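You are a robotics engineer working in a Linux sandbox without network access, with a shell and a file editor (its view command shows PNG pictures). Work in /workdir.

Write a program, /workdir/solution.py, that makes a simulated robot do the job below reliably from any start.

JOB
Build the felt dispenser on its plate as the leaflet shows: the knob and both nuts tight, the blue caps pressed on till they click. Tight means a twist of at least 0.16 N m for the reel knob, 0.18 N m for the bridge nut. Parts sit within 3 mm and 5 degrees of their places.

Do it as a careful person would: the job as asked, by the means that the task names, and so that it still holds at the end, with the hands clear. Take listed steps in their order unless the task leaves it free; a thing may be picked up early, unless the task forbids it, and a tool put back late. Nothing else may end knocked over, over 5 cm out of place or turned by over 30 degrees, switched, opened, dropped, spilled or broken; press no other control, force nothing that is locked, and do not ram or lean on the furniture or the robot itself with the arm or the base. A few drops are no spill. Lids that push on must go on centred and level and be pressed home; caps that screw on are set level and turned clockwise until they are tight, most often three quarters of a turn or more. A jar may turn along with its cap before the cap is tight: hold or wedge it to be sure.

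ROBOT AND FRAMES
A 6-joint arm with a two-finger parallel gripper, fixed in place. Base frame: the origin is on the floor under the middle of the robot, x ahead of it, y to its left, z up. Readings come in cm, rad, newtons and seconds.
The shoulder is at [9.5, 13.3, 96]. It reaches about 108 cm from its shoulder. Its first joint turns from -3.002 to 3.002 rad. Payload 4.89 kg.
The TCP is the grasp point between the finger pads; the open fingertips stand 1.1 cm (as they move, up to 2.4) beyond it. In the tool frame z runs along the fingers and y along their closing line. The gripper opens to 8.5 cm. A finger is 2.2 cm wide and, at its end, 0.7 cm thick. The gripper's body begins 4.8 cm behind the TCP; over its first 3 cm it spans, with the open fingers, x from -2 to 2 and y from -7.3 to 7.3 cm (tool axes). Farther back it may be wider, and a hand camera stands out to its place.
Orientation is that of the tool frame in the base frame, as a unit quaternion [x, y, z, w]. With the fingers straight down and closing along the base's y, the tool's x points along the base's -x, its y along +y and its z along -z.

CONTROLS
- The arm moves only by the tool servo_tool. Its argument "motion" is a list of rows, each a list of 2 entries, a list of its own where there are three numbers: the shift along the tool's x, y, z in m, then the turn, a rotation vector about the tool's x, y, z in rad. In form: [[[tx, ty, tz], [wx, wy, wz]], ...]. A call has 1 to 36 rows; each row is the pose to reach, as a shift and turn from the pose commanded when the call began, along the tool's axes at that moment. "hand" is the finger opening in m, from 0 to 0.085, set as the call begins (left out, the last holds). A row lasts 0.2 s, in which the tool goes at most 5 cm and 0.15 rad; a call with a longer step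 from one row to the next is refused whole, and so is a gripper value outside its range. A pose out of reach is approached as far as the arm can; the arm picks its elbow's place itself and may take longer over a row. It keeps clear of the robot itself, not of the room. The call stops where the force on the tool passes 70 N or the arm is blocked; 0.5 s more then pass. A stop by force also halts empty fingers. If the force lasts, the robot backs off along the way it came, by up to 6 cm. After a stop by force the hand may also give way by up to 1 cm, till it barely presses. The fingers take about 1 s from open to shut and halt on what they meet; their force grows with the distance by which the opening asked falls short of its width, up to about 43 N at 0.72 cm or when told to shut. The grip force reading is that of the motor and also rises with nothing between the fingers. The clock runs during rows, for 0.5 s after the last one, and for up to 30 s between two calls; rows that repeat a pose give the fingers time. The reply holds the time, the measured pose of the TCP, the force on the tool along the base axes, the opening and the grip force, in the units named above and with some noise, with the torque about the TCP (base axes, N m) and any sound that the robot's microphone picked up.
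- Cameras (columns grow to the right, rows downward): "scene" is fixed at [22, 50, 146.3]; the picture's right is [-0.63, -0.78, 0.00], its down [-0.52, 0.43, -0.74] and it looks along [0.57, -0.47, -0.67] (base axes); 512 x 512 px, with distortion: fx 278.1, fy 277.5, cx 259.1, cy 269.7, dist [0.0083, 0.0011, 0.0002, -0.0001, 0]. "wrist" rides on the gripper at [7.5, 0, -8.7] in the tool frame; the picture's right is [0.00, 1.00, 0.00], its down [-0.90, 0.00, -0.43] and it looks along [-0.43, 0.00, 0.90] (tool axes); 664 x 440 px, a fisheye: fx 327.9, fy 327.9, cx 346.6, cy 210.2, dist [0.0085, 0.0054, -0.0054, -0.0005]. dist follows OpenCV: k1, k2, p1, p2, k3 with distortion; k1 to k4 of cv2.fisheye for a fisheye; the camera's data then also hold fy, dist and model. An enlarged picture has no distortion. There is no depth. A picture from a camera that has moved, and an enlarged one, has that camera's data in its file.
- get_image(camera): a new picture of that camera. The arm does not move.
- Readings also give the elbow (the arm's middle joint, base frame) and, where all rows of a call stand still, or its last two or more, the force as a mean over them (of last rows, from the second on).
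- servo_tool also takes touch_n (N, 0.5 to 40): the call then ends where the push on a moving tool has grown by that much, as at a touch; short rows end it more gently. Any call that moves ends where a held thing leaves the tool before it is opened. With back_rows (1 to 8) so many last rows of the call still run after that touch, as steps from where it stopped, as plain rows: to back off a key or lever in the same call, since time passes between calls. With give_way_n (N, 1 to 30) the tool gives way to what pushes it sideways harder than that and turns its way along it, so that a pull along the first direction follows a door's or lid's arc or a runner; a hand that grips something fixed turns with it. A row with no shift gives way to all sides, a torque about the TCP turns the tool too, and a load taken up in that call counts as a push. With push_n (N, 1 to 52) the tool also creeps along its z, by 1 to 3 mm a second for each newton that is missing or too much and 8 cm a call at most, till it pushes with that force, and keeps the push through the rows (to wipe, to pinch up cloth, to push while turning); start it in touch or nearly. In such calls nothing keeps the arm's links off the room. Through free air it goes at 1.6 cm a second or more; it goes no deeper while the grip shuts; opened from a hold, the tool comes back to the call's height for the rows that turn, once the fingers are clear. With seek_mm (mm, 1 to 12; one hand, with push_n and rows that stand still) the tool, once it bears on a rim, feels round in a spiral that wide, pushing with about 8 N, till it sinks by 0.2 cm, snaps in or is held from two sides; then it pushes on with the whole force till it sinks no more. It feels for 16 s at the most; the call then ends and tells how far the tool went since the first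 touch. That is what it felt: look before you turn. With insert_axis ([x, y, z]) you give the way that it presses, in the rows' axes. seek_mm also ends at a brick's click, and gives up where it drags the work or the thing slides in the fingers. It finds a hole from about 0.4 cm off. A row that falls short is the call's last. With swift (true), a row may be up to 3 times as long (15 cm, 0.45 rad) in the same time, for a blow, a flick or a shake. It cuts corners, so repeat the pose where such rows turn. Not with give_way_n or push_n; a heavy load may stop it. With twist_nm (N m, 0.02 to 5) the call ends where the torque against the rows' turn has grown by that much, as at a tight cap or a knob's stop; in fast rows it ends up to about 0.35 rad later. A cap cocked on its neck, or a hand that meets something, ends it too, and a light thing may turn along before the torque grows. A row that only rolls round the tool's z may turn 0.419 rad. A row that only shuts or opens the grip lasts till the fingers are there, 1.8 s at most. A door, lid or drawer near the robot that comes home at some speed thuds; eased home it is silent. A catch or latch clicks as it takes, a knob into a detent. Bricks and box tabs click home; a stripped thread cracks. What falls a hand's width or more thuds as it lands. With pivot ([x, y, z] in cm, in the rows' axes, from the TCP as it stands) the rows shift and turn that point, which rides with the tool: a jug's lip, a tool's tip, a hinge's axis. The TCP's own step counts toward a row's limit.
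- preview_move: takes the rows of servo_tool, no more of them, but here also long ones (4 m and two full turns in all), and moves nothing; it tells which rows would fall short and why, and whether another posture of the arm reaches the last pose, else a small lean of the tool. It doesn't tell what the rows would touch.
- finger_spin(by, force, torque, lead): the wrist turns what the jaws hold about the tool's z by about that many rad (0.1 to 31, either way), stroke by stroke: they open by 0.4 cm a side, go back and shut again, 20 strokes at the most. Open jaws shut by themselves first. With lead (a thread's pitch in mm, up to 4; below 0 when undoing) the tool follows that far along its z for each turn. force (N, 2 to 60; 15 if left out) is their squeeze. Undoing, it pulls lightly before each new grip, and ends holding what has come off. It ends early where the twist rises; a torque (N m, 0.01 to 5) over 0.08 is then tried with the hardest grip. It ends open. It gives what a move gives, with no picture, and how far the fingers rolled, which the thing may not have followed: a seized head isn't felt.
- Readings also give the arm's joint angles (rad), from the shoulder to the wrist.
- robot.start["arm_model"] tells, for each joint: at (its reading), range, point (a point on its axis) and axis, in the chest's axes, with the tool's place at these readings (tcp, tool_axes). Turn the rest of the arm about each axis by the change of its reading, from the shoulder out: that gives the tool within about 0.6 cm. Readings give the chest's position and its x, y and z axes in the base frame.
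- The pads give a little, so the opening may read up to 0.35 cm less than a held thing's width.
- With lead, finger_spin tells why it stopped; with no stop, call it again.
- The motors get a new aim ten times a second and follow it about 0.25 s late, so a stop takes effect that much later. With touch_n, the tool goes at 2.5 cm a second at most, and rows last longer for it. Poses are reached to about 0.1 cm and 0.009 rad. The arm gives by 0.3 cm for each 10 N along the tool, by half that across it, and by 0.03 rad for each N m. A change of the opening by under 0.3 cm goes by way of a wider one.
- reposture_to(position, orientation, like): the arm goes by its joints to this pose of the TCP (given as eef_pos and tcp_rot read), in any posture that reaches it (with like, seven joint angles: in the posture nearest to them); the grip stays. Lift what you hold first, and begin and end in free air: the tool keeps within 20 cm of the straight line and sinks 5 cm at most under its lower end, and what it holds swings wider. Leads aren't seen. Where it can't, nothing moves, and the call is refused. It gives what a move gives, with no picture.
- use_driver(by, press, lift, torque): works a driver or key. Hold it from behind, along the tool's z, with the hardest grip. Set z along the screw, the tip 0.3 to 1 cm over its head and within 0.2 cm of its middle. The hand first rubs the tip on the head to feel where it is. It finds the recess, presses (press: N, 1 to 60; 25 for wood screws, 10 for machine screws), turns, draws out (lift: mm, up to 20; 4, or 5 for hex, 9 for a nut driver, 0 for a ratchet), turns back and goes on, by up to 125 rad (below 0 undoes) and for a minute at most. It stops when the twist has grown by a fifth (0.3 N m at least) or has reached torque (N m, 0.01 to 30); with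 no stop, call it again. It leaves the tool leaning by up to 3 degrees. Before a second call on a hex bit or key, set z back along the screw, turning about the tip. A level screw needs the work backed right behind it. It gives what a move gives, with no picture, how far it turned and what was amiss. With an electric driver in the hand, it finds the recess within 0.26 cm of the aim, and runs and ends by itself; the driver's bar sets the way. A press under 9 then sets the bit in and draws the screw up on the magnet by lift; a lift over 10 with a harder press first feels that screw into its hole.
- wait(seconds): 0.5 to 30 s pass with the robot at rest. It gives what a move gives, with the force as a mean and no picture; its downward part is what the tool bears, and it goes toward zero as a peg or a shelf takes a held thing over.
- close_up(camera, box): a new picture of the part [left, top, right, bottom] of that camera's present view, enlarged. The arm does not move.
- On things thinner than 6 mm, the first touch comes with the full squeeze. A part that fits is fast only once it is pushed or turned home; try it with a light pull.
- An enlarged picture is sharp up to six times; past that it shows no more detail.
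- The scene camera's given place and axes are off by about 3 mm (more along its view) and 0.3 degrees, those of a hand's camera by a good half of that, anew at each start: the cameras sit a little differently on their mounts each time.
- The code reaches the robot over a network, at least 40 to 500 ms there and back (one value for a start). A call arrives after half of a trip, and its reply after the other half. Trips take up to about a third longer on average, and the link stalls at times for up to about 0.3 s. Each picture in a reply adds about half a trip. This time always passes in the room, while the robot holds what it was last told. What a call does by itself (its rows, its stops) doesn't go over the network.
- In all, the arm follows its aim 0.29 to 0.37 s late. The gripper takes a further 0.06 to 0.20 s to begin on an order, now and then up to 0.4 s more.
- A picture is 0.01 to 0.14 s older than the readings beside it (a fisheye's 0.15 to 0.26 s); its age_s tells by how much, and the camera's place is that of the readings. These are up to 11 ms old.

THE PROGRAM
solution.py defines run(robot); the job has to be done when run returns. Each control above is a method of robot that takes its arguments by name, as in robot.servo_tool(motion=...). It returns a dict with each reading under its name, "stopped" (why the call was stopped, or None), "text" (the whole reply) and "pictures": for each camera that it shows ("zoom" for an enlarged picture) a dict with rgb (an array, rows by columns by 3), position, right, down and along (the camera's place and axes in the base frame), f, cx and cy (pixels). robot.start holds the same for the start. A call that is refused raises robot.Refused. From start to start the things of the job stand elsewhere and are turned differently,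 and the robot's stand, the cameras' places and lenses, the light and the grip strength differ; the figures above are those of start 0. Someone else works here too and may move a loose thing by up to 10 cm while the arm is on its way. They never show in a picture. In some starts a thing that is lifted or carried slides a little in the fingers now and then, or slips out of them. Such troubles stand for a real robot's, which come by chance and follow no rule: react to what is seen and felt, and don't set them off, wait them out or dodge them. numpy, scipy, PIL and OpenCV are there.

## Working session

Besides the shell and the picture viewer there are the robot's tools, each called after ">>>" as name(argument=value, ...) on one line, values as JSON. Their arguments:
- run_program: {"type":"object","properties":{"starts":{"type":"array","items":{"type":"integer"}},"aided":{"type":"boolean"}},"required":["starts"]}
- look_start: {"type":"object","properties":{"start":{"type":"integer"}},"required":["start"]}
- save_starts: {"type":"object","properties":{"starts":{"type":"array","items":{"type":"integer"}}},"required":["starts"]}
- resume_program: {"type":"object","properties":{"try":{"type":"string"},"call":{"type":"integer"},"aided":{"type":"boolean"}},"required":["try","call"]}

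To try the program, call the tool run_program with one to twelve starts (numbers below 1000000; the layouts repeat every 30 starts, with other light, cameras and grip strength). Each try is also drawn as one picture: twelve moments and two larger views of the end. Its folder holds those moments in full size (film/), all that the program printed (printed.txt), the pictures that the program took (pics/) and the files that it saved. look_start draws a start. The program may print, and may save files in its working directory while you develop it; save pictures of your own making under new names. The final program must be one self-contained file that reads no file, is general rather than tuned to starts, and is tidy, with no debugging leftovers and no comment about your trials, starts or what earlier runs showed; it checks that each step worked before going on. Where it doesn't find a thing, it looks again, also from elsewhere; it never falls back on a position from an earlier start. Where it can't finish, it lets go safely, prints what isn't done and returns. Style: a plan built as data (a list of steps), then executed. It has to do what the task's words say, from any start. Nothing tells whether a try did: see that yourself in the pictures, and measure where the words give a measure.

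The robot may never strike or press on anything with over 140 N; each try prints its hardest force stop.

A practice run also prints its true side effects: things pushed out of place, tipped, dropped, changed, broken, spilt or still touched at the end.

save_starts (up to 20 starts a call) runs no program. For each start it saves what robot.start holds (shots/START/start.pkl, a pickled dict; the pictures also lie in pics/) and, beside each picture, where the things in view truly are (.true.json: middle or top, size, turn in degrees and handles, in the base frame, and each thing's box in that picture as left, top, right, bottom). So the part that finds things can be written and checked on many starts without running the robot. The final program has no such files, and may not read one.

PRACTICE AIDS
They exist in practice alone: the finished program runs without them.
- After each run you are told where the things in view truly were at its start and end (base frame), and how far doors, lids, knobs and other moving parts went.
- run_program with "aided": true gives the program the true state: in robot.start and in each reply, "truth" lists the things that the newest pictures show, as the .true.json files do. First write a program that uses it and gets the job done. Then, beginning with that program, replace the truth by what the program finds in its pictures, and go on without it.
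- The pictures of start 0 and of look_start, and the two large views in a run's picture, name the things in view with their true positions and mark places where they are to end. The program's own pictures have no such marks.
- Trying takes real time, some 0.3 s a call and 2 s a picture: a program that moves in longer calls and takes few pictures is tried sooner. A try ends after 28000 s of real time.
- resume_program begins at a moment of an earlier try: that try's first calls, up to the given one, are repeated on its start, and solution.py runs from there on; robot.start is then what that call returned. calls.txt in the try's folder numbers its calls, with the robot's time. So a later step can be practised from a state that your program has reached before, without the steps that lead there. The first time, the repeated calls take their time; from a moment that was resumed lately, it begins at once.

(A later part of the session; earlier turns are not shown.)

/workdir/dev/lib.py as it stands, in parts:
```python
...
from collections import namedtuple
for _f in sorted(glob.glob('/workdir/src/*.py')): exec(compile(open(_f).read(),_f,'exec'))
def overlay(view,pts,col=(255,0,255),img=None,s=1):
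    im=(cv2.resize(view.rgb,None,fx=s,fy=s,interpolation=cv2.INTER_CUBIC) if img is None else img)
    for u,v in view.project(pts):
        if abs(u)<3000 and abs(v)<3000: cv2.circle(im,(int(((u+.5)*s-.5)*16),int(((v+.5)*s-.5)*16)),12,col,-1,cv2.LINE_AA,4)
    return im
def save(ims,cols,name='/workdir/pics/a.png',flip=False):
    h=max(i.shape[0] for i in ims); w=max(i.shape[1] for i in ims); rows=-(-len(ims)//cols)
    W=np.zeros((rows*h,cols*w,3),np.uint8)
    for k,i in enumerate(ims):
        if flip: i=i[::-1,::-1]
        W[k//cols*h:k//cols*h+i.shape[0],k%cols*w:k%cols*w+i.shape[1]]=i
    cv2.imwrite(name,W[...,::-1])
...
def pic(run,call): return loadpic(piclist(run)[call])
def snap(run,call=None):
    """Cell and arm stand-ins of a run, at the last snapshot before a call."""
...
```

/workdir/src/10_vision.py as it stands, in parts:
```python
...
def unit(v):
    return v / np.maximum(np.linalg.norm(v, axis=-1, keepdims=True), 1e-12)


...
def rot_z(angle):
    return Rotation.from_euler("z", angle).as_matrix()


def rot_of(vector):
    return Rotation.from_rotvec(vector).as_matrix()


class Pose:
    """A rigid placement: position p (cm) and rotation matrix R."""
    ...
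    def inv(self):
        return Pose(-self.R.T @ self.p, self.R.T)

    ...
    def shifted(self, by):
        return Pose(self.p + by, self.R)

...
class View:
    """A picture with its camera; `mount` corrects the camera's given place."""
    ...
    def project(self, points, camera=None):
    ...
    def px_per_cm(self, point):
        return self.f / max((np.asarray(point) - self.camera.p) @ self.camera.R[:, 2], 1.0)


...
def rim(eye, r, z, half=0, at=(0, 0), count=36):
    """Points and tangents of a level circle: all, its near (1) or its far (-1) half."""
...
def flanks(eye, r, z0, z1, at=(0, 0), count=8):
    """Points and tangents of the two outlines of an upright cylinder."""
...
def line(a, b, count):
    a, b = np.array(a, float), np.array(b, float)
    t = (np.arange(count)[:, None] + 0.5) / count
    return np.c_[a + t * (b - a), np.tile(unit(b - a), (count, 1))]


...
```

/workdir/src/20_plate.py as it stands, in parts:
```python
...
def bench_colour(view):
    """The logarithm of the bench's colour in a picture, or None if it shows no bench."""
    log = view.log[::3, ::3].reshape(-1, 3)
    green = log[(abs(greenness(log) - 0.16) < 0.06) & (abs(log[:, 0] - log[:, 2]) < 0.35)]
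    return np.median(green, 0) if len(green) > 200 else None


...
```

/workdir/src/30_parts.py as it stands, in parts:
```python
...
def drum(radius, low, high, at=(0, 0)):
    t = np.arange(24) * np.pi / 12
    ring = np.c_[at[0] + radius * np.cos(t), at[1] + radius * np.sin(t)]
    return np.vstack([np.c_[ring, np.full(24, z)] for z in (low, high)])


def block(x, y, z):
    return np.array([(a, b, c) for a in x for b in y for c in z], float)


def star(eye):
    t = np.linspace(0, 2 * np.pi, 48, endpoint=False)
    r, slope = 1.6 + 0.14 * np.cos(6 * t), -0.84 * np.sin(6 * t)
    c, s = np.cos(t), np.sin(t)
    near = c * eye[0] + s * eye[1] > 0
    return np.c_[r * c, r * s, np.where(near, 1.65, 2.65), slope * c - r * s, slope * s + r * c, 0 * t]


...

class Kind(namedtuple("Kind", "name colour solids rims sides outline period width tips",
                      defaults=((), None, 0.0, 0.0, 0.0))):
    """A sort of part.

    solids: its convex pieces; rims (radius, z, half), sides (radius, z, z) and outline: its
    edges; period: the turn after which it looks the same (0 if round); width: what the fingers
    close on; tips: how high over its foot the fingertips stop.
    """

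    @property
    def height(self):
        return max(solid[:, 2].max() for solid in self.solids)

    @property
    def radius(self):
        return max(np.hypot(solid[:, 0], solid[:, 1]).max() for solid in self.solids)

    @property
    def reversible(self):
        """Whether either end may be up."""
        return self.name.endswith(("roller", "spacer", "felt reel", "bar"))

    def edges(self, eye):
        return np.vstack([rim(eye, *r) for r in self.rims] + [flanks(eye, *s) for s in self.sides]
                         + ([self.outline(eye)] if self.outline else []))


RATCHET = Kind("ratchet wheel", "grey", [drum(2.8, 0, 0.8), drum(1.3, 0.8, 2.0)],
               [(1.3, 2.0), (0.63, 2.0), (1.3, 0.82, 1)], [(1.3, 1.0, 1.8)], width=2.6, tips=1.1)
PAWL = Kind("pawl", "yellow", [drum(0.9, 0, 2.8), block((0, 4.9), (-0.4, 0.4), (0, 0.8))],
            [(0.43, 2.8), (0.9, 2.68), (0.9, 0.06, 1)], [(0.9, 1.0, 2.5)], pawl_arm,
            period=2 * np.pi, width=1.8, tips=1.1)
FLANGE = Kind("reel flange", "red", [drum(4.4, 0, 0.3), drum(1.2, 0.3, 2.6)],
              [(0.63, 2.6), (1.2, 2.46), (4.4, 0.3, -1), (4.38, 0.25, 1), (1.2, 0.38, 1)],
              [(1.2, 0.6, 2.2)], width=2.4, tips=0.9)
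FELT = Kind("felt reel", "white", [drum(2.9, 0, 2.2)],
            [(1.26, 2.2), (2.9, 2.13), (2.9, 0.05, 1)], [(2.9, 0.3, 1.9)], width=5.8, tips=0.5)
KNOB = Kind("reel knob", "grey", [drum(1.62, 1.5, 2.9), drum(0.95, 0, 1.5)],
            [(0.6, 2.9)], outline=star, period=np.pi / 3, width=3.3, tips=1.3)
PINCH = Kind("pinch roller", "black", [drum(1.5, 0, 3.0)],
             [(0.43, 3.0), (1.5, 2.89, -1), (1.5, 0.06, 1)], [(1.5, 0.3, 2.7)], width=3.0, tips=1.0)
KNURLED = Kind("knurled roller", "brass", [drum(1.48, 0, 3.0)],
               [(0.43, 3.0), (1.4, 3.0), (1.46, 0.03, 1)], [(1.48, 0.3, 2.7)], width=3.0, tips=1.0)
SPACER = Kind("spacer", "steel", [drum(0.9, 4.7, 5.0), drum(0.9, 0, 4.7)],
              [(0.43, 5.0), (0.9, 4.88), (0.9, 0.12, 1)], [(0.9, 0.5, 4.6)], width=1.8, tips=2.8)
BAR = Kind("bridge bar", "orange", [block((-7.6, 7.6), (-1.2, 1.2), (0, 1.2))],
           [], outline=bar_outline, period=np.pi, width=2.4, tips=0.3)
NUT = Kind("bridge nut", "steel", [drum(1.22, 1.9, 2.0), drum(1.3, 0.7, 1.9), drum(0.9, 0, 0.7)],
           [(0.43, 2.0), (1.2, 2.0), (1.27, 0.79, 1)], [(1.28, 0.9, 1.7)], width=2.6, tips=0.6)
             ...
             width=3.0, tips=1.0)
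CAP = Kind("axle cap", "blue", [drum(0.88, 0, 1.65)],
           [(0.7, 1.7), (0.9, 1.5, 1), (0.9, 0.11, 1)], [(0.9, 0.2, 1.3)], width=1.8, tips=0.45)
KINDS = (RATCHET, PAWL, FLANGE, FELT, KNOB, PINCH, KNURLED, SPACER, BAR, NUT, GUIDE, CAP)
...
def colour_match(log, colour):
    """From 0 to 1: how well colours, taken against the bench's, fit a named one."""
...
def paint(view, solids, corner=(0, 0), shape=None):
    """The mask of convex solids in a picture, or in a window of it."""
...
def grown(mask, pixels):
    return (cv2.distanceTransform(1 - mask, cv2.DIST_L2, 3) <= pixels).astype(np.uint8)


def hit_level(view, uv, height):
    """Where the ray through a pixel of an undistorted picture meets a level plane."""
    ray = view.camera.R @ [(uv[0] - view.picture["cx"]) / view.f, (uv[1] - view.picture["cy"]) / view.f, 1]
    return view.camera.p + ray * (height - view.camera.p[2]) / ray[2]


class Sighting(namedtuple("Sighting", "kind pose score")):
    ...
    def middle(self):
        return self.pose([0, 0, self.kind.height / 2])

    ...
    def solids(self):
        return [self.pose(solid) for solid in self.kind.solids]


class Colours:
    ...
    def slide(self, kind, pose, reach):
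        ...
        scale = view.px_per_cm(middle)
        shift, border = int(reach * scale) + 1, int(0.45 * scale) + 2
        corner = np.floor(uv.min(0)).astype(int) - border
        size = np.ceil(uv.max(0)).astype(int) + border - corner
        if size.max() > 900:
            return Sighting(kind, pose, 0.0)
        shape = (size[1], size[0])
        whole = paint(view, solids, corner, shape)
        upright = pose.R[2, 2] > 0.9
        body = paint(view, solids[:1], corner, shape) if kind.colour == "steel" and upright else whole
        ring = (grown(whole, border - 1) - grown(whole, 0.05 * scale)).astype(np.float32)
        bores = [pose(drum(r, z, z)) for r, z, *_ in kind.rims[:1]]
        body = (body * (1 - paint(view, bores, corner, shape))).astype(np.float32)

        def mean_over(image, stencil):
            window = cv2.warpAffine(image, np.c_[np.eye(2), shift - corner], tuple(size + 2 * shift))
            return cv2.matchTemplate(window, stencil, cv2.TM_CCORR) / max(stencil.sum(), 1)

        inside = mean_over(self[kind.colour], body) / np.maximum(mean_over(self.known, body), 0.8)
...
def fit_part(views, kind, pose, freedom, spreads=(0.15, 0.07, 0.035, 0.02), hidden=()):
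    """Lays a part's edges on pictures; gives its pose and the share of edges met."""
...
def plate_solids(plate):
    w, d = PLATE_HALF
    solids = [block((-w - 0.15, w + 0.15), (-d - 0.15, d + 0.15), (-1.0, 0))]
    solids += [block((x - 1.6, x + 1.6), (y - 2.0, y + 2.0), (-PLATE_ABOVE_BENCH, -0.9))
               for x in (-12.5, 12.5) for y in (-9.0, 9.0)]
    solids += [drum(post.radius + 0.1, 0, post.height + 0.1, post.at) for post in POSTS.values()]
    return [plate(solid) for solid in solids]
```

>>> run_program(starts=[23,24,25,26,27,28], aided=true)

```text
start 23: the program ran to its end; ended at 623 s after 366 calls; force stops 0; side effects: none; picture: runs/018_start23/film.png
truly, at the start (base frame, cm): ratchet wheel middle [47.2, 14.3, 75.0], turned 99.0 degrees; pawl middle [82.7, 19.3, 75.4], turned -39.0 degrees; reel flange middle [60.8, 20.7, 75.3], turned -117.0 degrees; reel flange middle [64.8, 40.4, 75.3], turned 7.0 degrees; felt reel middle [72.9, 19.3, 75.1], turned 97.0 degrees; guide roller middle [51.2, -23.7, 75.5], turned -57.0 degrees; spacer middle [70.6, -7.6, 76.5], turned 27.0 degrees; guide roller middle [46.4, -47.0, 75.5], turned 85.0 degrees; spacer middle [65.7, -46.4, 76.5], turned -30.0 degrees; knurled roller middle [45.7, -11.8, 75.5], turned 153.0 degrees; pinch roller middle [58.5, -41.9, 75.5], turned -156.0 degrees; bridge bar middle [73.7, -31.0, 74.6], turned -142.0 degrees; reel knob middle [77.2, 6.9, 75.5], turned -114.0 degrees; axle cap middle [44.7, -18.2, 74.8], turned -169.0 degrees; bridge nut middle [51.9, -51.5, 75.0], turned 41.0 degrees; axle cap middle [48.1, -38.0, 74.8], turned 130.0 degrees
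truly, at the end (base frame, cm): ratchet wheel middle [59.0, 3.5, 78.0], turned 78.0 degrees; pawl middle [63.7, 7.2, 78.4], turned -173.0 degrees; reel flange middle [60.7, 20.8, 75.3], turned -116.0 degrees; reel flange middle [62.7, 25.6, 76.6], turned -7.0 degrees; felt reel middle [67.2, 15.3, 75.1], turned -125.0 degrees; guide roller middle [57.0, -16.8, 80.9], turned -25.0 degrees; spacer middle [72.0, -12.4, 74.9], turned -69.0 degrees; guide roller middle [54.7, -27.2, 75.5], turned 148.0 degrees; spacer middle [51.3, -13.1, 77.9], turned 66.0 degrees; knurled roller middle [59.5, -13.1, 78.5], turned -118.0 degrees; pinch roller middle [52.7, -31.1, 75.5], turned 0.0 degrees; bridge bar middle [59.9, -17.2, 78.2], turned -123.0 degrees; reel knob middle [82.7, -1.6, 75.6], turned -10.0 degrees; axle cap middle [64.0, -4.5, 82.9], turned -149.0 degrees; bridge nut middle [52.6, -34.0, 75.0], turned 56.0 degrees; axle cap middle [50.7, -29.5, 74.9], turned -125.0 degrees

start 24: the program ran to its end; ended at 708 s after 407 calls; force stops 0; side effects: ff pawl on the floor; picture: runs/018_start24/film.png
truly, at the start (base frame, cm): ratchet wheel middle [73.7, 11.7, 75.0], turned -114.0 degrees; pawl middle [60.0, 19.2, 75.4], turned 51.0 degrees; reel flange middle [88.2, 27.6, 75.3], turned 80.0 degrees; reel flange middle [70.9, 23.2, 75.3], turned -77.0 degrees; felt reel middle [62.3, -9.6, 75.1], turned 45.0 degrees; guide roller middle [71.5, -53.7, 75.5], turned -2.0 degrees; spacer middle [70.3, -58.7, 76.5], turned -86.0 degrees; guide roller middle [91.4, -8.4, 75.5], turned -147.0 degrees; spacer middle [66.6, -30.9, 76.5], turned -134.0 degrees; knurled roller middle [84.2, -15.8, 75.5], turned 84.0 degrees; pinch roller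 middle [62.9, -36.6, 75.5], turned -78.0 degrees; bridge bar middle [85.7, -30.5, 74.6], turned -101.0 degrees; reel knob middle [71.9, 39.1, 75.5], turned -5.0 degrees; axle cap middle [74.3, -27.6, 74.8], turned -47.0 degrees; bridge nut middle [79.8, -37.7, 75.0], turned 139.0 degrees; axle cap middle [87.4, -50.2, 74.8], turned 108.0 degrees
truly, at the end (base frame, cm): ratchet wheel middle [74.1, 14.5, 75.0], turned 118.0 degrees; pawl middle [49.5, -51.9, 0.7], turned -4.0 degrees; reel flange middle [81.1, 12.0, 75.3], turned 73.0 degrees; reel flange middle [73.9, -1.5, 80.5], turned -101.0 degrees; felt reel middle [73.8, -1.7, 78.1], turned 57.0 degrees; guide roller middle [72.0, -21.8, 80.4], turned -34.0 degrees; spacer middle [83.3, -27.3, 74.9], turned 82.0 degrees; guide roller middle [82.3, -9.1, 78.5], turned -141.0 degrees; spacer middle [72.3, -33.1, 74.9], turned 122.0 degrees; knurled roller middle [75.2, -19.0, 78.5], turned -156.0 degrees; pinch roller middle [72.4, -15.5, 80.4], turned -73.0 degrees; bridge bar middle [80.3, 15.0, 75.9], turned -61.0 degrees; reel knob middle [67.1, 25.0, 75.4], turned 110.0 degrees; axle cap middle [72.0, -21.8, 82.8], turned 57.0 degrees; bridge nut middle [71.9, -36.2, 75.3], turned -169.0 degrees; bridge nut middle [61.4, -56.5, 75.3], turned -115.0 degrees

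start 25: the program ran to its end; ended at 683 s after 347 calls; force stops 0; side effects: ff nut1 on the floor; ff pinch on the floor; picture: runs/018_start25/film.png
truly, at the start (base frame, cm): ratchet wheel middle [53.7, 30.1, 75.0], turned -125.0 degrees; pawl middle [55.6, 48.5, 75.4], turned -37.0 degrees; reel flange middle [68.4, 34.3, 75.3], turned -8.0 degrees; reel flange middle [67.6, 59.4, 75.3], turned -21.0 degrees; felt reel middle [74.6, 45.3, 75.1], turned -178.0 degrees; guide roller middle [81.6, 5.0, 75.5], turned -134.0 degrees; spacer middle [63.1, -41.2, 76.5], turned 109.0 degrees; guide roller middle [70.6, -12.0, 75.5], turned 167.0 degrees; spacer middle [73.0, -31.9, 76.5], turned 171.0 degrees; knurled roller middle [79.7, -8.5, 75.5], turned -179.0 degrees; pinch roller middle [52.6, 5.5, 75.5], turned 133.0 degrees; bridge bar middle [80.1, -20.3, 74.6], turned -32.0 degrees; reel knob middle [85.1, 41.9, 75.5], turned 50.0 degrees; axle cap middle [52.4, -8.5, 74.8], turned 96.0 degrees; bridge nut middle [64.8, -8.1, 75.0], turned 17.0 degrees; axle cap middle [61.5, -26.9, 74.8], turned -20.0 degrees
truly, at the end (base frame, cm): ratchet wheel middle [58.2, 34.1, 75.0], turned 141.0 degrees; pawl middle [63.0, 28.7, 74.7], turned 26.0 degrees; reel flange middle [68.4, 32.1, 75.7], turned -16.0 degrees; reel flange middle [64.0, 18.5, 78.3], turned -32.0 degrees; felt reel middle [70.8, 34.8, 76.6], turned 162.0 degrees; guide roller middle [69.0, 10.6, 80.4], turned -129.0 degrees; spacer middle [66.9, -13.8, 74.9], turned -179.0 degrees; guide roller middle [70.6, -12.0, 75.5], turned 167.0 degrees; spacer middle [60.3, -6.6, 74.9], turned -105.0 degrees; knurled roller middle [86.6, -0.5, 75.5], turned 81.0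 degrees; pinch roller middle [33.5, -58.1, 1.5], turned 127.0 degrees; bridge bar middle [73.5, -9.8, 76.9], turned -50.0 degrees; reel knob middle [66.7, 27.6, 75.8], turned 142.0 degrees; axle cap middle [62.9, 7.4, 77.9], turned 118.0 degrees; bridge nut middle [67.2, -2.1, 78.0], turned 40.0 degrees; axle cap middle [61.6, -14.9, 74.8], turned 2.0 degrees

start 26: the program ran to its end; ended at 884 s after 419 calls; force stops 0; side effects: none; picture: runs/018_start26/film.png
truly, at the start (base frame, cm): ratchet wheel middle [63.2, 47.5, 75.0], turned -108.0 degrees; pawl middle [60.0, 34.0, 75.4], turned 111.0 degrees; reel flange middle [96.4, 35.5, 75.3], turned 8.0 degrees; reel flange middle [80.6, 37.1, 75.3], turned 49.0 degrees; felt reel middle [82.2, 20.3, 75.1], turned -156.0 degrees; guide roller middle [84.6, -21.9, 75.5], turned 75.0 degrees; spacer middle [65.4, -20.8, 76.5], turned 148.0 degrees; guide roller middle [65.0, -36.1, 75.5], turned 92.0 degrees; spacer middle [84.8, -8.4, 76.5], turned -136.0 degrees; knurled roller middle [83.6, 6.7, 75.5], turned 20.0 degrees; pinch roller middle [71.7, -45.6, 75.5], turned 102.0 degrees; bridge bar middle [72.8, -24.2, 74.6], turned 17.0 degrees; reel knob middle [63.2, 24.1, 75.5], turned 126.0 degrees; bridge nut middle [62.8, -30.2, 75.0], turned -179.0 degrees; axle cap middle [70.8, -13.5, 74.8], turned 127.0 degrees; bridge nut middle [54.1, -11.9, 75.0], turned -117.0 degrees
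truly, at the end (base frame, cm): ratchet wheel middle [69.0, 13.5, 78.0], turned -158.0 degrees; pawl middle [63.8, 10.2, 77.7], turned 52.0 degrees; reel flange middle [76.4, 31.7, 75.4], turned 3.0 degrees; reel flange middle [73.1, 24.0, 75.3], turned 41.0 degrees; felt reel middle [83.0, 18.6, 75.1], turned -158.0 degrees; guide roller middle [67.0, -6.8, 80.4], turned 118.0 degrees; spacer middle [64.1, -11.0, 76.5], turned 163.0 degrees; guide roller middle [69.5, -3.6, 78.5], turned 42.0 degrees; spacer middle [75.2, -0.5, 82.5], turned -123.0 degrees; knurled roller middle [74.4, 1.2, 78.5], turned -33.0 degrees; pinch roller middle [67.8, -31.0, 75.5], turned -166.0 degrees; bridge bar middle [68.9, -0.7, 84.7], turned 89.0 degrees; reel knob middle [84.8, 36.1, 75.6], turned 26.0 degrees; axle cap middle [67.5, -7.0, 83.1], turned 19.0 degrees; bridge nut middle [63.0, -6.2, 78.0], turned -152.0 degrees; axle cap middle [73.7, -5.4, 77.9], turned -58.0 degrees

start 27: the program ran to its end; ended at 689 s after 380 calls; force stops 0; side effects: ff cap0 on the floor; ff pinch on the floor; picture: runs/018_start27/film.png
truly, at the start (base frame, cm): ratchet wheel middle [49.9, 42.9, 75.0], turned -144.0 degrees; pawl middle [44.8, 31.1, 75.4], turned 75.0 degrees; reel flange middle [53.7, 31.1, 75.3], turned -84.0 degrees; reel flange middle [61.6, 43.5, 75.3], turned 109.0 degrees; felt reel middle [70.6, 12.5, 75.1], turned -57.0 degrees; guide roller middle [46.2, 14.8, 75.5], turned -156.0 degrees; spacer middle [72.9, 0.5, 76.5], turned 12.0 degrees; guide roller middle [60.1, -13.4, 75.5], turned 116.0 degrees; spacer middle [74.5, 5.0, 76.5], turned -11.0 degrees; knurled roller middle [73.3, -18.2, 75.5], turned 14.0 degrees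; pinch roller middle [43.8, -7.2, 75.5], turned 162.0 degrees; bridge bar middle [53.5, -27.8, 74.6], turned 112.0 degrees; reel knob middle [80.8, 29.1, 75.5], turned -31.0 degrees; axle cap middle [43.1, -25.8, 74.8], turned 53.0 degrees; bridge nut middle [73.6, -10.7, 75.0], turned -175.0 degrees; axle cap middle [64.0, -18.3, 74.8], turned -144.0 degrees
truly, at the end (base frame, cm): ratchet wheel middle [59.0, 18.5, 78.0], turned 169.0 degrees; pawl middle [54.9, 14.8, 78.4], turned 73.0 degrees; reel flange middle [56.6, 27.7, 77.0], turned -122.0 degrees; reel flange middle [59.2, 39.2, 75.3], turned 60.0 degrees; felt reel middle [62.5, 16.6, 79.9], turned -116.0 degrees; guide roller middle [59.0, 7.4, 78.5], turned 142.0 degrees; spacer middle [70.6, 0.3, 74.9], turned 35.0 degrees; guide roller middle [50.7, -8.0, 75.5], turned -69.0 degrees; spacer middle [52.8, 4.5, 79.5], turned -9.0 degrees; knurled roller middle [63.4, 3.0, 78.5], turned 76.0 degrees; bridge bar middle [56.1, -22.1, 74.6], turned -74.0 degrees; reel knob middle [59.0, 18.5, 86.4], turned -49.0 degrees; bridge nut middle [65.0, -7.3, 75.3], turned 98.0 degrees; axle cap middle [57.8, -3.7, 77.8], turned 174.0 degrees; bridge nut middle [62.3, -9.3, 75.0], turned 154.0 degrees; leaflet middle [91.0, 0.6, 87.3], turned -91.0 degrees

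start 28: the program ran to its end; ended at 809 s after 395 calls; force stops 0; side effects: none; picture: runs/018_start28/film.png
truly, at the start (base frame, cm): ratchet wheel middle [52.5, 32.3, 75.0], turned -96.0 degrees; pawl middle [69.8, 38.5, 75.4], turned -101.0 degrees; reel flange middle [62.1, 28.6, 75.3], turned -94.0 degrees; reel flange middle [77.6, 53.2, 75.3], turned -161.0 degrees; felt reel middle [61.2, 51.3, 75.1], turned -56.0 degrees; guide roller middle [51.8, -36.7, 75.5], turned 140.0 degrees; spacer middle [86.5, -22.6, 76.5], turned -157.0 degrees; guide roller middle [61.2, -27.3, 75.5], turned 64.0 degrees; spacer middle [49.7, -0.7, 76.5], turned 67.0 degrees; knurled roller middle [72.3, -16.4, 75.5], turned 37.0 degrees; pinch roller middle [80.9, -34.3, 75.5], turned -99.0 degrees; bridge bar middle [62.3, -46.4, 74.6], turned 64.0 degrees; reel knob middle [80.6, 3.3, 75.5], turned 42.0 degrees; bridge nut middle [60.2, -20.6, 75.0], turned -69.0 degrees; axle cap middle [71.3, -24.8, 74.8], turned -170.0 degrees; bridge nut middle [54.7, -28.3, 75.0], turned 152.0 degrees
truly, at the end (base frame, cm): ratchet wheel middle [60.6, 19.0, 78.0], turned -112.0 degrees; pawl middle [59.8, 9.7, 78.4], turned 72.0 degrees; reel flange middle [62.1, 28.7, 75.3], turned -94.0 degrees; reel flange middle [68.1, 24.1, 76.7], turned -178.0 degrees; felt reel middle [62.1, 24.6, 75.4], turned -82.0 degrees; guide roller middle [57.8, -5.4, 78.5], turned -159.0 degrees; spacer middle [83.4, -0.3, 74.9], turned -84.0 degrees; guide roller middle [69.0, 5.5, 80.4], turned -18.0 degrees; spacer middle [51.7, -5.0, 74.9], turned 136.0 degrees; knurled roller middle [65.6, -0.5, 80.4], turned 57.0 degrees; pinch roller middle [68.9,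 -13.5, 75.5], turned -121.0 degrees; bridge bar middle [65.7, -5.3, 77.6], turned -118.0 degrees; reel knob middle [75.7, 3.9, 75.4], turned 20.0 degrees; axle cap middle [73.1, -1.5, 74.8], turned -8.0 degrees; bridge nut middle [62.6, -16.4, 75.0], turned -64.0 degrees; axle cap middle [69.9, -8.0, 79.0], turned -139.0 degrees
```

```bash
cd /workdir && grep -h " D " runs/018_*/dbg.txt | sed -e 's/^\[[0-9]* [0-9]*s\] D //' | tr -s ' ' | sort | cut -c1-110; grep -h Error runs/018_*/dbg.txt
```

```text
axle cap [ 7.4 3.7 12.7] -> [10.4 4.6 1. ] tilt 90
axle cap [-0.6 5. 7.4] -> [-0.5 5. 6. ] tilt 0
axle cap [0.3 4.1 7.3] -> [ 2.6 -1.1 1. ] tilt 90
axle cap [11.8 -1.9 10. ] -> [12. -1.6 6.2] tilt 36
axle cap [13.3 6.1 8.7] -> [13.1 5.9 2. ] tilt 0
axle cap [14.3 -0.8 7.3] -> [13.7 -1.1 0.8] tilt 0
axle cap [17.8 3.8 3.7] -> [17.7 3.8 -2.1] tilt 0
axle cap [23.1 -8.8 1.4] -> [ 16.3 53.9 -76.1] tilt 90
axle cap [25.4 -7.8 1.3] -> [24.4 -8.3 -2. ] tilt 90
axle cap [25.8 -2.2 0.4] -> [24.9 -2.5 -2.1] tilt 0
axle cap [6.5 4.5 8.8] -> [8.1 4.8 1. ] tilt 90
bridge bar [-25.2 6.2 1. ] -> [-24.9 6.4 -1. ] tilt 16
bridge bar [21.3 10. 2. ] -> [19.8 9.4 -0. ] tilt 18
bridge bar [29.5 -4.1 1.1] -> [32.1 -2.8 -2.4] tilt 180
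bridge bar [5.6 0.1 9.3] -> [ 5.7 -0.2 7.8] tilt 10
bridge bar [5.6 0.3 8.8] -> [10.4 1.7 0.6] tilt 180
bridge bar [6.6 0.8 8.8] -> [12.2 0.9 1.3] tilt 90
bridge nut [ 5.8 -5. 8.8] gone/unlisted heard: thudheard: thud, thud
bridge nut [10.8 -6.3 8.1] -> [11.2 -6.1 1.1] tilt 0
bridge nut [12.4 3.1 4.2] -> [12.1 3.2 1.1] tilt 0
bridge nut [12.9 -5.3 6.5] -> [21.5 -1.3 -2. ] tilt 0
bridge nut [13.5 -1.7 7.4] -> [26.2 -1.9 -1.6] tilt 90
bridge nut [15.9 7.8 1.4] -> [17.3 6.1 -1.7] tilt 90
bridge nut [18.6 7.6 1.2] gone/unlisted d: thud, thud, thudheard: thud
bridge nut [28.5 -2.5 0.6] gone/unlisted udheard: thud, thudheard: thud
bridge nut [29.4 -6.7 1.4] -> [29. -6.4 -1.9] tilt 0
bridge nut [5.3 6.2 9.5] -> [ 5.4 6.1 10.4] tilt 9
bridge nut [5.4 6.2 8.7] -> [5.6 6.2 7.9] tilt 0
bridge nut [5.5 6.2 8.8] gone/unlisted heard: thud
felt reel [-14.4 11.2 2.8] -> [-14.5 11.2 -0.4] tilt 34
felt reel [-15. 5.8 8.4] -> [-20.3 8.2 -1.8] tilt 180
felt reel [-21.1 -0.8 4.2] -> [-19.8 -0.9 -0.6] tilt 30
felt reel [-25.2 6.4 2.7] -> [-24.5 6.2 -0.3] tilt 35
felt reel [-6.4 3.4 11.3] -> [-6.6 3.5 2.9] tilt 90
felt reel [-8. -0.8 9.8] gone/unlisted udheard: thud, thudheard: thud
guide roller [ 7.8 3.2 10.2] -> [ 5.4 14.7 -1.5] tilt 0
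guide roller [-0.6 4.9 7.4] -> [-0.6 5. 3.5] tilt 0
guide roller [-0.8 8.4 7.4] -> [-0.8 8.3 1.6] tilt 0
guide roller [-1.1 0.6 9.8] -> [2.6 0.1 1.5] tilt 0
guide roller [10.7 2.6 12.7] -> [8.5 0.6 1.6] tilt 90
guide roller [11.6 -2.2 7.3] -> [10.5 -6.2 1.5] tilt 0
guide roller [11.9 -2.1 7.3] -> [11.8 -2. 4. ] tilt 2
guide roller [18.1 5.3 8.4] -> [18.1 4.9 -1.4] tilt 0
guide roller [19.3 -0.2 4.1] -> [21.4 -6.9 -1.5] tilt 90
guide roller [26.1 -5.9 1.3] -> [22.2 -4.3 -1.4] tilt 90
guide roller [29.8 -2.2 3.3] -> [28.8 -1.8 -1.4] tilt 0
knurled roller [ 5.7 -0.9 8.3] -> [7.9 0.5 1.6] tilt 90
knurled roller [13.3 9.9 3.8] -> [10.6 22.6 -1.4] tilt 90
knurled roller [4.2 3.8 8.6] -> [3.8 5.3 1.6] tilt 0
knurled roller [5.5 1.5 7.2] -> [5.6 1.6 3.4] tilt 0
knurled roller [5.6 2.7 8.6] -> [9.6 0. 1.6] tilt 90
knurled roller [6.5 2.2 7.5] -> [7. 4.5 1.5] tilt 90
pawl [-11.9 -8.6 2.9] -> [ 41.9 -24.5 -76.2] tilt 90
pawl [-13.3 7.7 3.2] -> [-12.2 4.7 1.5] tilt 0
pawl [-2.7 -4.9 3.6] -> [-5.2 -5.3 0.8] tilt 90
pawl [-21.3 -7.5 2.9] -> [-18.7 -1. -2.2] tilt 90
pawl [-31.7 4.8 2.8] -> [-36. 5.5 -1.6] tilt 0
pawl [-4.9 -6. 3.2] -> [ -6.4 -10.4 -1.6] tilt 0
pinch roller [ 5.7 -2. 8.9] -> [ 70.6 -31.8 -75.4] tilt 90
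pinch roller [12.3 -9.4 5. ] -> [ 9. 6.5 -75.5] tilt 180
pinch roller [21.6 -8.8 3.4] -> [16.3 -5.6 -1.4] tilt 0
pinch roller [21.8 7.5 2.8] -> [18.6 5. -1.5] tilt 90
pinch roller [25.4 -0.9 2.9] -> [26.1 -6.3 -1.4] tilt 180
pinch roller [30.3 0.9 2.6] -> [36. -1.3 -1.4] tilt 180
ratchet wheel [-13.9 -3.3 9.7] -> [-13.9 -3.4 1. ] tilt 0
ratchet wheel [-14.9 -6. 6.9] -> [-24.1 -5.8 -1.9] tilt 180
ratchet wheel [-15. -0.1 9.2] -> [-24.5 0.1 -1.9] tilt 180
ratchet wheel [-28. -7.4 3.1] -> [-27.7 -7.1 -1.8] tilt 3
ratchet wheel [-28.8 -3.2 2.8] -> [-29.2 -3.4 -1.9] tilt 0
ratchet wheel [-8.5 -0. 9.8] -> [-8.5 -0. 1.1] tilt 0
reel flange [-13.7 -2.4 11.3] -> [-17.7 -2.4 0. ] tilt 24
reel flange [-17.7 3. 8.1] -> [-19. 4.1 -0.3] tilt 20
reel flange [-17.9 4.6 8.5] -> [-18.8 4.5 -0.1] tilt 21
reel flange [-21.7 4.4 5.1] -> [-21.7 4.4 -1.5] tilt 3
reel flange [-21.8 3.8 3.5] -> [-21.6 4. -1.2] tilt 6
reel flange [-23.2 7.2 2.8] gone/unlisted heard: thudheard: thud, thud
reel flange [-25.7 7.5 2.9] -> [-26.7 7.4 -1.5] tilt 2
reel flange [-31.7 3.7 2.8] -> [-30.6 3.7 -0.3] tilt 18
reel flange [-9.7 -0.2 9.8] gone/unlisted udheard: thud, thudheard: thud
reel flange [-9.7 0. 9.9] -> [-9.8 -0.1 8.8] tilt 36
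reel flange [-9.9 0.1 9.8] -> [-8.5 -0. 1.4] tilt 0
reel knob [-0.8 12.3 2.8] -> [ 1.2 11.7 -1.6] tilt 66
reel knob [-10.7 11. 4.2] -> [-3.4 23.7 -1.3] tilt 90
reel knob [-13.4 4.8 8.7] -> [-17.6 2.7 -1.1] tilt 95
reel knob [-29.6 -1.1 2.8] -> [-35. -6.8 -1.5] tilt 180
reel knob [-8.5 -0.1 12. ] -> [-8.5 0. 9.4] tilt 0
reel knob [-8.5 -0.1 9.7] -> [-31.1 15.8 -1.3] tilt 90
skip axle cap Unfinished('no axle cap was found')
skip guide roller Unfinished('no guide roller was found')
skip reel flange Unfinished('no reel flange was found')
skip spacer Unfinished('no spacer was found')
spacer [ 5.4 -6.1 8.7] -> [ 5.5 -6.1 2.5] tilt 0
spacer [ 5.4 -7.8 8.8] -> [ 10.1 -12.3 -2.1] tilt 90
spacer [ 8. 10.9 7.5] -> [ 9.7 11.7 -2.1] tilt 90
spacer [ 9.5 -5. 8.7] -> [ 8.1 -7.7 1. ] tilt 90
spacer [15.7 -4.9 3.1] -> [16. -5. -0.4] tilt 36
spacer [18.4 -1. 4.5] -> [16.6 -3.7 -2. ] tilt 90
spacer [28.2 2.8 2.7] -> [23.8 2.8 -2. ] tilt 90
spacer [4. 9.1 8.7] -> [ 7.4 13. -2. ] tilt 90
spacer [5.5 6.2 8.8] -> [5.5 6.1 5.6] tilt 1
spacer [6.9 5.9 8.6] -> [17.7 9.3 -2. ] tilt 90
spacer [7.7 7.7 8.8] -> [ 5.9 18.5 -2.1] tilt 90
```

```bash
cd /workdir && cat > dev/fl.py <<'EOF'
exec(open('/workdir/dev/lib.py').read())
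def fallen(batch='018'):
    out=[]
    for d in sorted(glob.glob(f'/workdir/runs/{batch}_*')):
        K=[k for k in pickle.load(open(d+'/kept.pkl','rb')) if k[1]=='fallen']
        for i in range(0,len(K)-3,4):
            out.append(dict(run=d,calls=[k[0] for k in K[i:i+4]],kind=[x for x in KINDS if x.name==K[i][2]][0],t=K[i][3]))
    return out
def crop(v,c,r,size=260):
    u,w=v.project(c); h=r*v.px_per_cm(c); s=size/(2*h)
    return cv2.warpAffine(v.rgb,np.array([[s,0,size/2-u*s],[0,s,size/2-w*s]]),(size,size),flags=cv2.INTER_AREA)
EOF
cat > dev/f1.py <<'EOF'
exec(open('/workdir/dev/fl.py').read())
F=fallen(); print(len(F),F[0]['t'])
ims=[]
for n,f in enumerate(F):
    if f['t']['tilt']>60 and f['kind'].name in('axle cap','bridge nut','reel knob','pawl','spacer'):
        if f['kind'] is SPACER and n%3: continue
        for c in f['calls'][2:]:
            im=crop(View(pic(f['run'],c)),np.array(f['t']['centre']),max(f['kind'].radius*.8,f['kind'].height/2)+.9,200)
            cv2.putText(im,str(n),(3,14),0,.5,(255,255,0)); ims.append(im)
save(ims,8)
EOF
python3 dev/f1.py
```

```text
72 {'name': 'ratchet wheel', 'centre': [59.0, 3.5, 78.0], 'size': [5.8, 5.8, 2.0], 'yaw': 78.0, 'tilt': 0, 'foot_top_z': [77.0, 79.0]}
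```

View /workdir/pics/a.png

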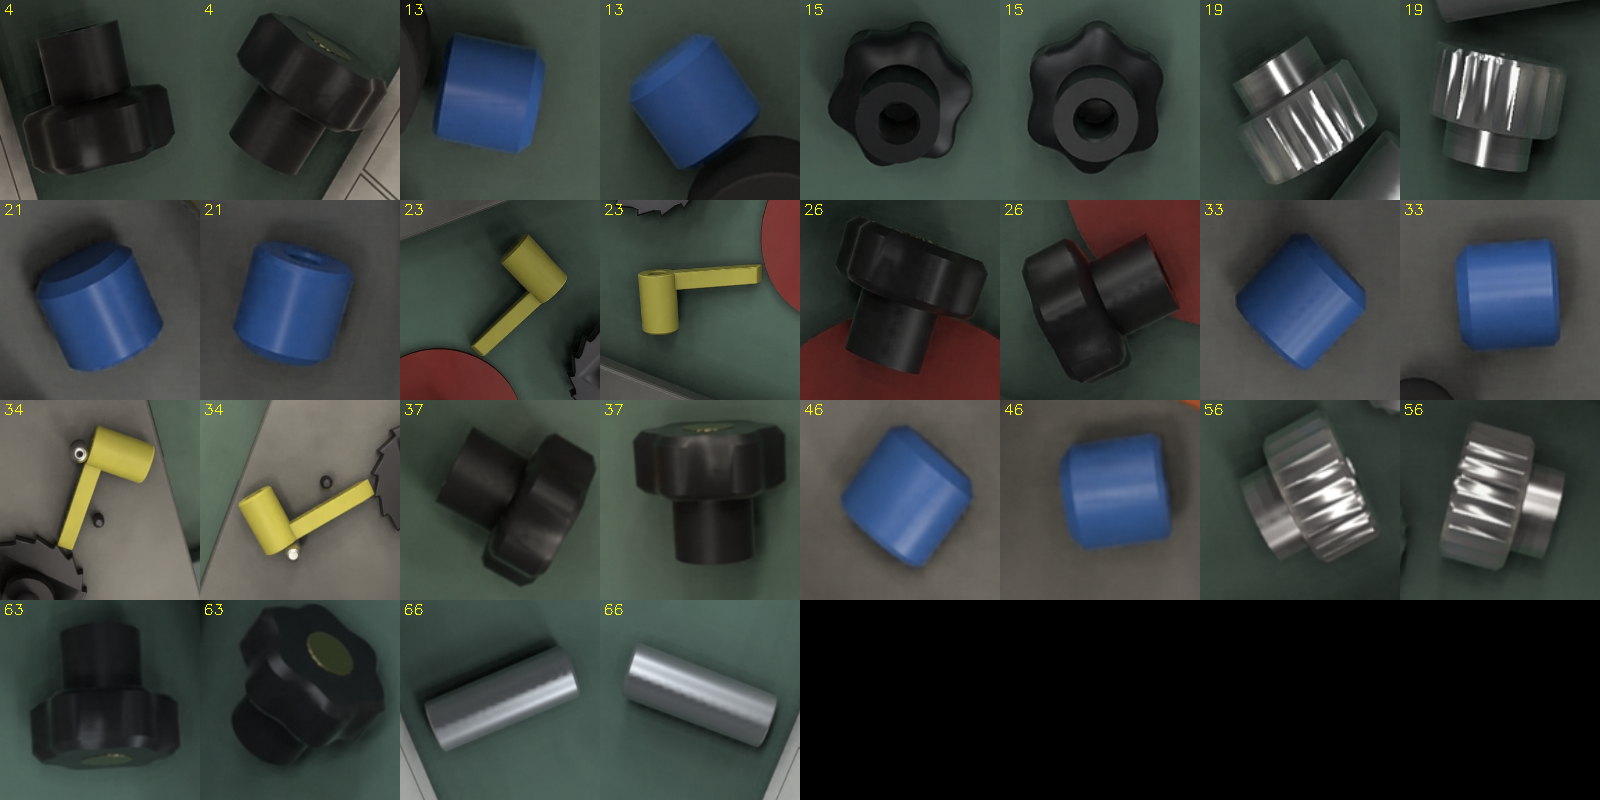

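```bash
cd /workdir
python3 - <<'EOF'
def sub(p,a,b):
    p='/workdir/src/'+p; s=open(p).read(); assert a in s,(p,a); open(p,'w').write(s.replace(a,b))
sub('30_parts.py','''    def edges(self, eye):
        return np.vstack([rim(eye, *r) for r in self.rims] + [flanks(eye, *s) for s in self.sides]
                         + ([self.outline(eye)] if self.outline else []))
''','''    def edges(self, eye):
        """Points and tangents of the edges that show from a place in the part's frame."""
        if eye[2] - self.height > 0.35 * np.hypot(eye[0], eye[1]):
            return np.vstack([rim(eye, *r) for r in self.rims] + [flanks(eye, *s) for s in self.sides]
                             + ([self.outline(eye)] if self.outline else []))
        edges = np.vstack([solid_edges(solid, eye) for solid in self.solids]
                          + [rim(eye, self.bore, 0, count=20)] * int(eye[2] < -0.3 * np.hypot(eye[0], eye[1])))
        rays = edges[:, None, :3] + unit(eye - edges[:, :3])[:, None] * np.geomspace(0.1, 4, 10)[:, None]
        return edges[~np.any([is_inside(solid, rays).any(1) for solid in self.solids], 0)]
''')
sub('30_parts.py','''def star(eye):''','''def solid_edges(solid, eye):
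    """The rims and outlines of a drum, or the long edges of a block."""
    low, high = solid.min(0), solid.max(0)
    if len(solid) == 8:
        return np.vstack([line((low[0] + 1, y, z), (high[0], y, z), 10) for _, y, z in solid[:4]])
    edges = [flanks(eye, high[0], low[2] + 0.12, high[2] - 0.12, count=int(4 * (high[2] - low[2])))]
    return np.vstack(edges + [rim(eye, high[0] - 0.02, z, count=int(12 + 10 * high[0])) for z in (low[2], high[2])])


def is_inside(solid, points):
    low, high = solid.min(0) + 0.025, solid.max(0) - 0.025
    within = np.all((points > low) & (points < high), -1)
    return within if len(solid) == 8 else within & (np.hypot(points[..., 0], points[..., 1]) < high[0])


def star(eye):''')
sub('30_parts.py','period width tips",\n                      defaults=((), None, 0.0, 0.0, 0.0)','period width tips bore",\n                      defaults=((), None, 0.0, 0.0, 0.0, 0.43)')
sub('30_parts.py','how high over its foot the fingertips stop.','how high over its foot the fingertips stop; bore: the radius of the hole there.')
sub('30_parts.py','width=2.6, tips=1.1)','width=2.6, tips=1.1, bore=0.63)')
sub('30_parts.py','width=2.4, tips=0.9)','width=2.4, tips=0.9, bore=0.63)')
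sub('30_parts.py','width=5.8, tips=0.5)','width=5.8, tips=0.5, bore=1.26)')
sub('30_parts.py','width=3.3, tips=1.3)','width=3.3, tips=1.3, bore=0.5)')
sub('30_parts.py','''             width=3.0, tips=1.0)
CAP''','''             width=3.0, tips=1.0, bore=0.53)
CAP''')
sub('30_parts.py','[drum(0.88, 0, 1.65)]','[drum(0.9, 0.03, 1.5), drum(0.74, 1.5, 1.7)]')
sub('30_parts.py','width=1.8, tips=0.45)','width=1.8, tips=0.45, bore=0.52)')
# steel parts: plain solids; the top face alone gives their colour
sub('30_parts.py','[drum(0.9, 4.7, 5.0), drum(0.9, 0, 4.7)]','[drum(0.9, 0, 5.0)]')
sub('30_parts.py','[drum(1.22, 1.9, 2.0), drum(1.3, 0.7, 1.9), drum(0.9, 0, 0.7)]','[drum(1.28, 0.7, 2.0), drum(0.9, 0, 0.7)]')
sub('30_parts.py','''        upright = pose.R[2, 2] > 0.9
        body = paint(view, solids[:1], corner, shape) if kind.colour == "steel" and upright else whole
''','''        body = whole
        if kind.colour == "steel":  # its sides mirror the bench
            body = paint(view, [pose(drum(kind.radius - 0.04, kind.height - 0.15, kind.height))], corner, shape)
''')
EOF
cat > src/35_fallen.py <<'EOF'
# --------------------------------------------------------------------------
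# Parts that have fallen, and may lie any way, on the bench or on the plate
# --------------------------------------------------------------------------

def rest_turns(kind):
    """Rotations in which a part may come to rest."""
    def around(rotation, count, span=2 * np.pi):
        return [rot_z(yaw) @ rotation for yaw in np.arange(count) * span / count]

    turns = around(np.eye(3), {PAWL.name: 32, BAR.name: 32}.get(kind.name, 1), kind.period)
    lying = rot_of([0, np.pi / 2, 0])
    if kind is PAWL:
        turns += around(lying @ rot_z(1.47), 32) + around(lying @ rot_z(-1.47), 32)
    elif kind.radius < 3:
        turns += around(lying, 10, np.pi) if kind.reversible else around(lying, 20) + [lying @ lying]
    if kind.radius > 2.5 and not kind.period:
        turns += around(rot_of([0, 0.45, 0]), 10)
    return turns


def resting(kind, turn, point):
    """A part so turned, with its middle over a point and its lowest edge at that point's height."""
    part = Sighting(kind, Pose([0, 0, 0], turn), 0.0)
    return part.pose.shifted(point - [*part.middle[:2], np.vstack(part.solids)[:, 2].min()])


class Outlines:
    """An enlarged picture's edges, sorted by direction; `hidden` solids count as half seen."""
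    BINS, PAD = 8, 300

    def __init__(self, view, kind, hidden, slack):
        self.view, self.kind = view, kind
        slopes = [cv2.Sobel(view.log, -1, dx, 1 - dx, scale=1 / 8) for dx in (1, 0)]
        x, y = [np.dstack([s.mean(-1), np.sqrt(3) * (s - s.mean(-1, keepdims=True))]) for s in slopes]
        xx, yy, xy = (x * x).sum(-1), (y * y).sum(-1), (x * y).sum(-1)
        strength = np.clip((np.sqrt(xx + yy) - 0.01) / 0.035, 0, 1)
        direction = np.arctan2(2 * xy, xx - yy)
        maps = np.array([cv2.dilate(strength * np.maximum(np.cos(direction - angle), 0)**4, np.ones((slack, slack)))
                         for angle in np.arange(self.BINS) * 2 * np.pi / self.BINS], np.float32)
        maps -= 0.5 * np.roll(maps, self.BINS // 2, 0)
        bench = bench_colour(view)
        colour = np.ones(strength.shape) if bench is None else colour_match(view.log - bench, kind.colour)
        maps = np.where(grown(paint(view, hidden), 2), 0.2, [*maps, colour]).astype(np.float32)
        self.maps = np.pad(maps, ((0, 0), (self.PAD,) * 2, (self.PAD,) * 2))
        self.inner = np.vstack([0.5 * (solid[::4 if len(solid) > 8 else 1] + solid.mean(0)) for solid in kind.solids])

    def scores(self, pose, shift):
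        """How well the part fits when its picture is moved by up to `shift` pixels, in steps of two."""
        view = self.view
        edges = self.kind.edges(pose.inv()(view.camera.p))[::2]
        uv = view.project(pose(edges[:, :3]))
        du, dv = (view.project(pose(edges[:, :3] + 0.01 * edges[:, 3:])) - uv).T
        bins = np.round(np.arctan2(du, -dv) / np.pi * self.BINS).astype(int) % self.BINS
        side = 2 * shift + 1

        def mean_over(layers, pixels):
            corners = np.clip(np.round(pixels).astype(int) + self.PAD - shift, 0, np.array(self.maps.shape[:0:-1]) - side)
            return np.mean([self.maps[k, v:v + side:2, u:u + side:2] for k, (u, v) in zip(layers, corners)], 0)

        colour = mean_over(itertools.repeat(self.BINS), view.project(pose(self.inner)))
        return mean_over(bins, uv) * np.clip(colour / (0.5 if self.kind.colour == "steel" else 0.8), 0.15, 1)

    def guesses(self, point, reach):
        """For each way to rest, the best place within reach of a point; the best first."""
        view, found = self.view, []
        shift = min(int(reach * view.px_per_cm(point)), self.PAD // 2)
        u, v = np.clip(view.project(point).astype(int) + self.PAD - shift, 0, None)
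        if self.maps[-1, v:v + 2 * shift, u:u + 2 * shift].max(initial=0) < 0.5:
            return found
        for turn in rest_turns(self.kind):
            part = Sighting(self.kind, resting(self.kind, turn, point), 0.0)
            scores = self.scores(part.pose, shift)
            place = 2 * np.array(np.unravel_index(scores.argmax(), scores.shape)[::-1]) - shift
            moved = hit_level(view, view.project(part.middle) + place, part.middle[2]) - part.middle
            found.append(Sighting(self.kind, part.pose.shifted(moved), float(scores.max())))
        return sorted(found, key=lambda s: -s.score)


def fit_fallen(views, kind, points, hidden):
    """A part near one of these points, found in any position from two pictures; the best fit."""
    outlines = [Outlines(view, kind, hidden, 3) for view in views]
    best = Sighting(kind, Pose(points[0]), 0.0)
    for first, second in itertools.permutations(outlines):
        guesses = sorted((guess for point in points for guess in first.guesses(point, 3.0)), key=lambda s: -s.score)
        for guess in guesses[:6]:
            ray = unit(first.view.camera.p - guess.middle)
            poses = [guess.pose.shifted(nearer * ray) for nearer in np.arange(-0.5, 8, 0.25)]
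            pose = max(poses, key=lambda pose: second.scores(pose, 2).max())
            pose, share = fit_part(views, kind, pose, [0.4, 0.4, 0.4, 0.2, 0.2, 0.2 * (kind.period > 0)],
                                   (0.25, 0.15, 0.08, 0.05), hidden)
            score = np.sqrt(share * max(min(o.scores(pose, 2).max() for o in outlines), 0))
            if score > best.score:
                best = Sighting(kind, pose, score)
    return best
EOF
cat > dev/f2.py <<'EOF'
exec(open('/workdir/dev/fl.py').read())
import time,sys
F=fallen(); ims=[]
sel=[int(a) for a in sys.argv[1:]] or range(len(F))
for n in sel:
    f=F[n]; kind=f['kind']; c=np.array(f['t']['centre'])
    b=snap(f['run'],f['calls'][0]); cell=b.cell
    V=[View(pic(f['run'],k),b.arm.mount) for k in f['calls']]
    hidden=plate_solids(cell.plate)[1:]+[s for t in cell.built+[l for l in cell.loose] if np.linalg.norm(t.middle-c)>1 for s in t.solids]
    t0=time.time()
    pts=[np.r_[c[:2]+[.7,-.5],z] for z in (cell.level,cell.level+3)]
    s=fit_fallen(V[2:],kind,pts,hidden)
    mid=s.middle if kind is not PAWL else s.pose([2.07,0,1.4])
    tilt=np.degrees(s.pose.tilt); tt=f['t']['tilt']
    if kind.reversible: tilt=min(tilt,180-tilt); tt=min(tt,180-tt)
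    bad=np.linalg.norm(mid-c)>.5 or abs(tilt-tt)>10
    print(n,kind.name[:9],'z%.1f'%(c[2]-cell.level),tt,'|',(mid-c).round(1),round(tilt),round(s.score,2),'%.1fs'%(time.time()-t0),'BAD'*int(bad))
    if len(sys.argv)>1:
        for v in V[2:]:
            v.rgb=overlay(v,s.pose(kind.edges(s.pose.inv()(v.camera.p))[:,:3])); im=crop(v,c,max(kind.radius,kind.height/2)+1.3,266); cv2.putText(im,str(n),(3,14),0,.5,(255,255,0)); ims.append(im)
if ims: save(ims,6)
EOF
timeout 570 python3 dev/f2.py
```

```text
Traceback (most recent call last):
  File "/workdir/dev/f2.py", line 12, in <module>
    s=fit_fallen(V[2:],kind,pts,hidden)
  File "/workdir/src/35_fallen.py", line 89, in fit_fallen
    pose, share = fit_part(views, kind, pose, [0.4, 0.4, 0.4, 0.2, 0.2, 0.2 * (kind.period > 0)],
                  ~~~~~~~~^^^^^^^^^^^^^^^^^^^^^^^^^^^^^^^^^^^^^^^^^^^^^^^^^^^^^^^^^^^^^^^^^^^^^^^
  File "/workdir/src/30_parts.py", line 285, in fit_part
    step, met = settle(*map(np.concatenate, zip(*parts)), prior, start, [spread, spread / 2])
                ~~~~~~^^^^^^^^^^^^^^^^^^^^^^^^^^^^^^^^^^^^^^^^^^^^^^^^^^^^^^^^^^^^^^^^^^^^^^^
ValueError: all the input array dimensions except for the concatenation axis must match exactly, but along dimension 1, the array at index 0 has size 43 and the array at index 1 has size 41
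```

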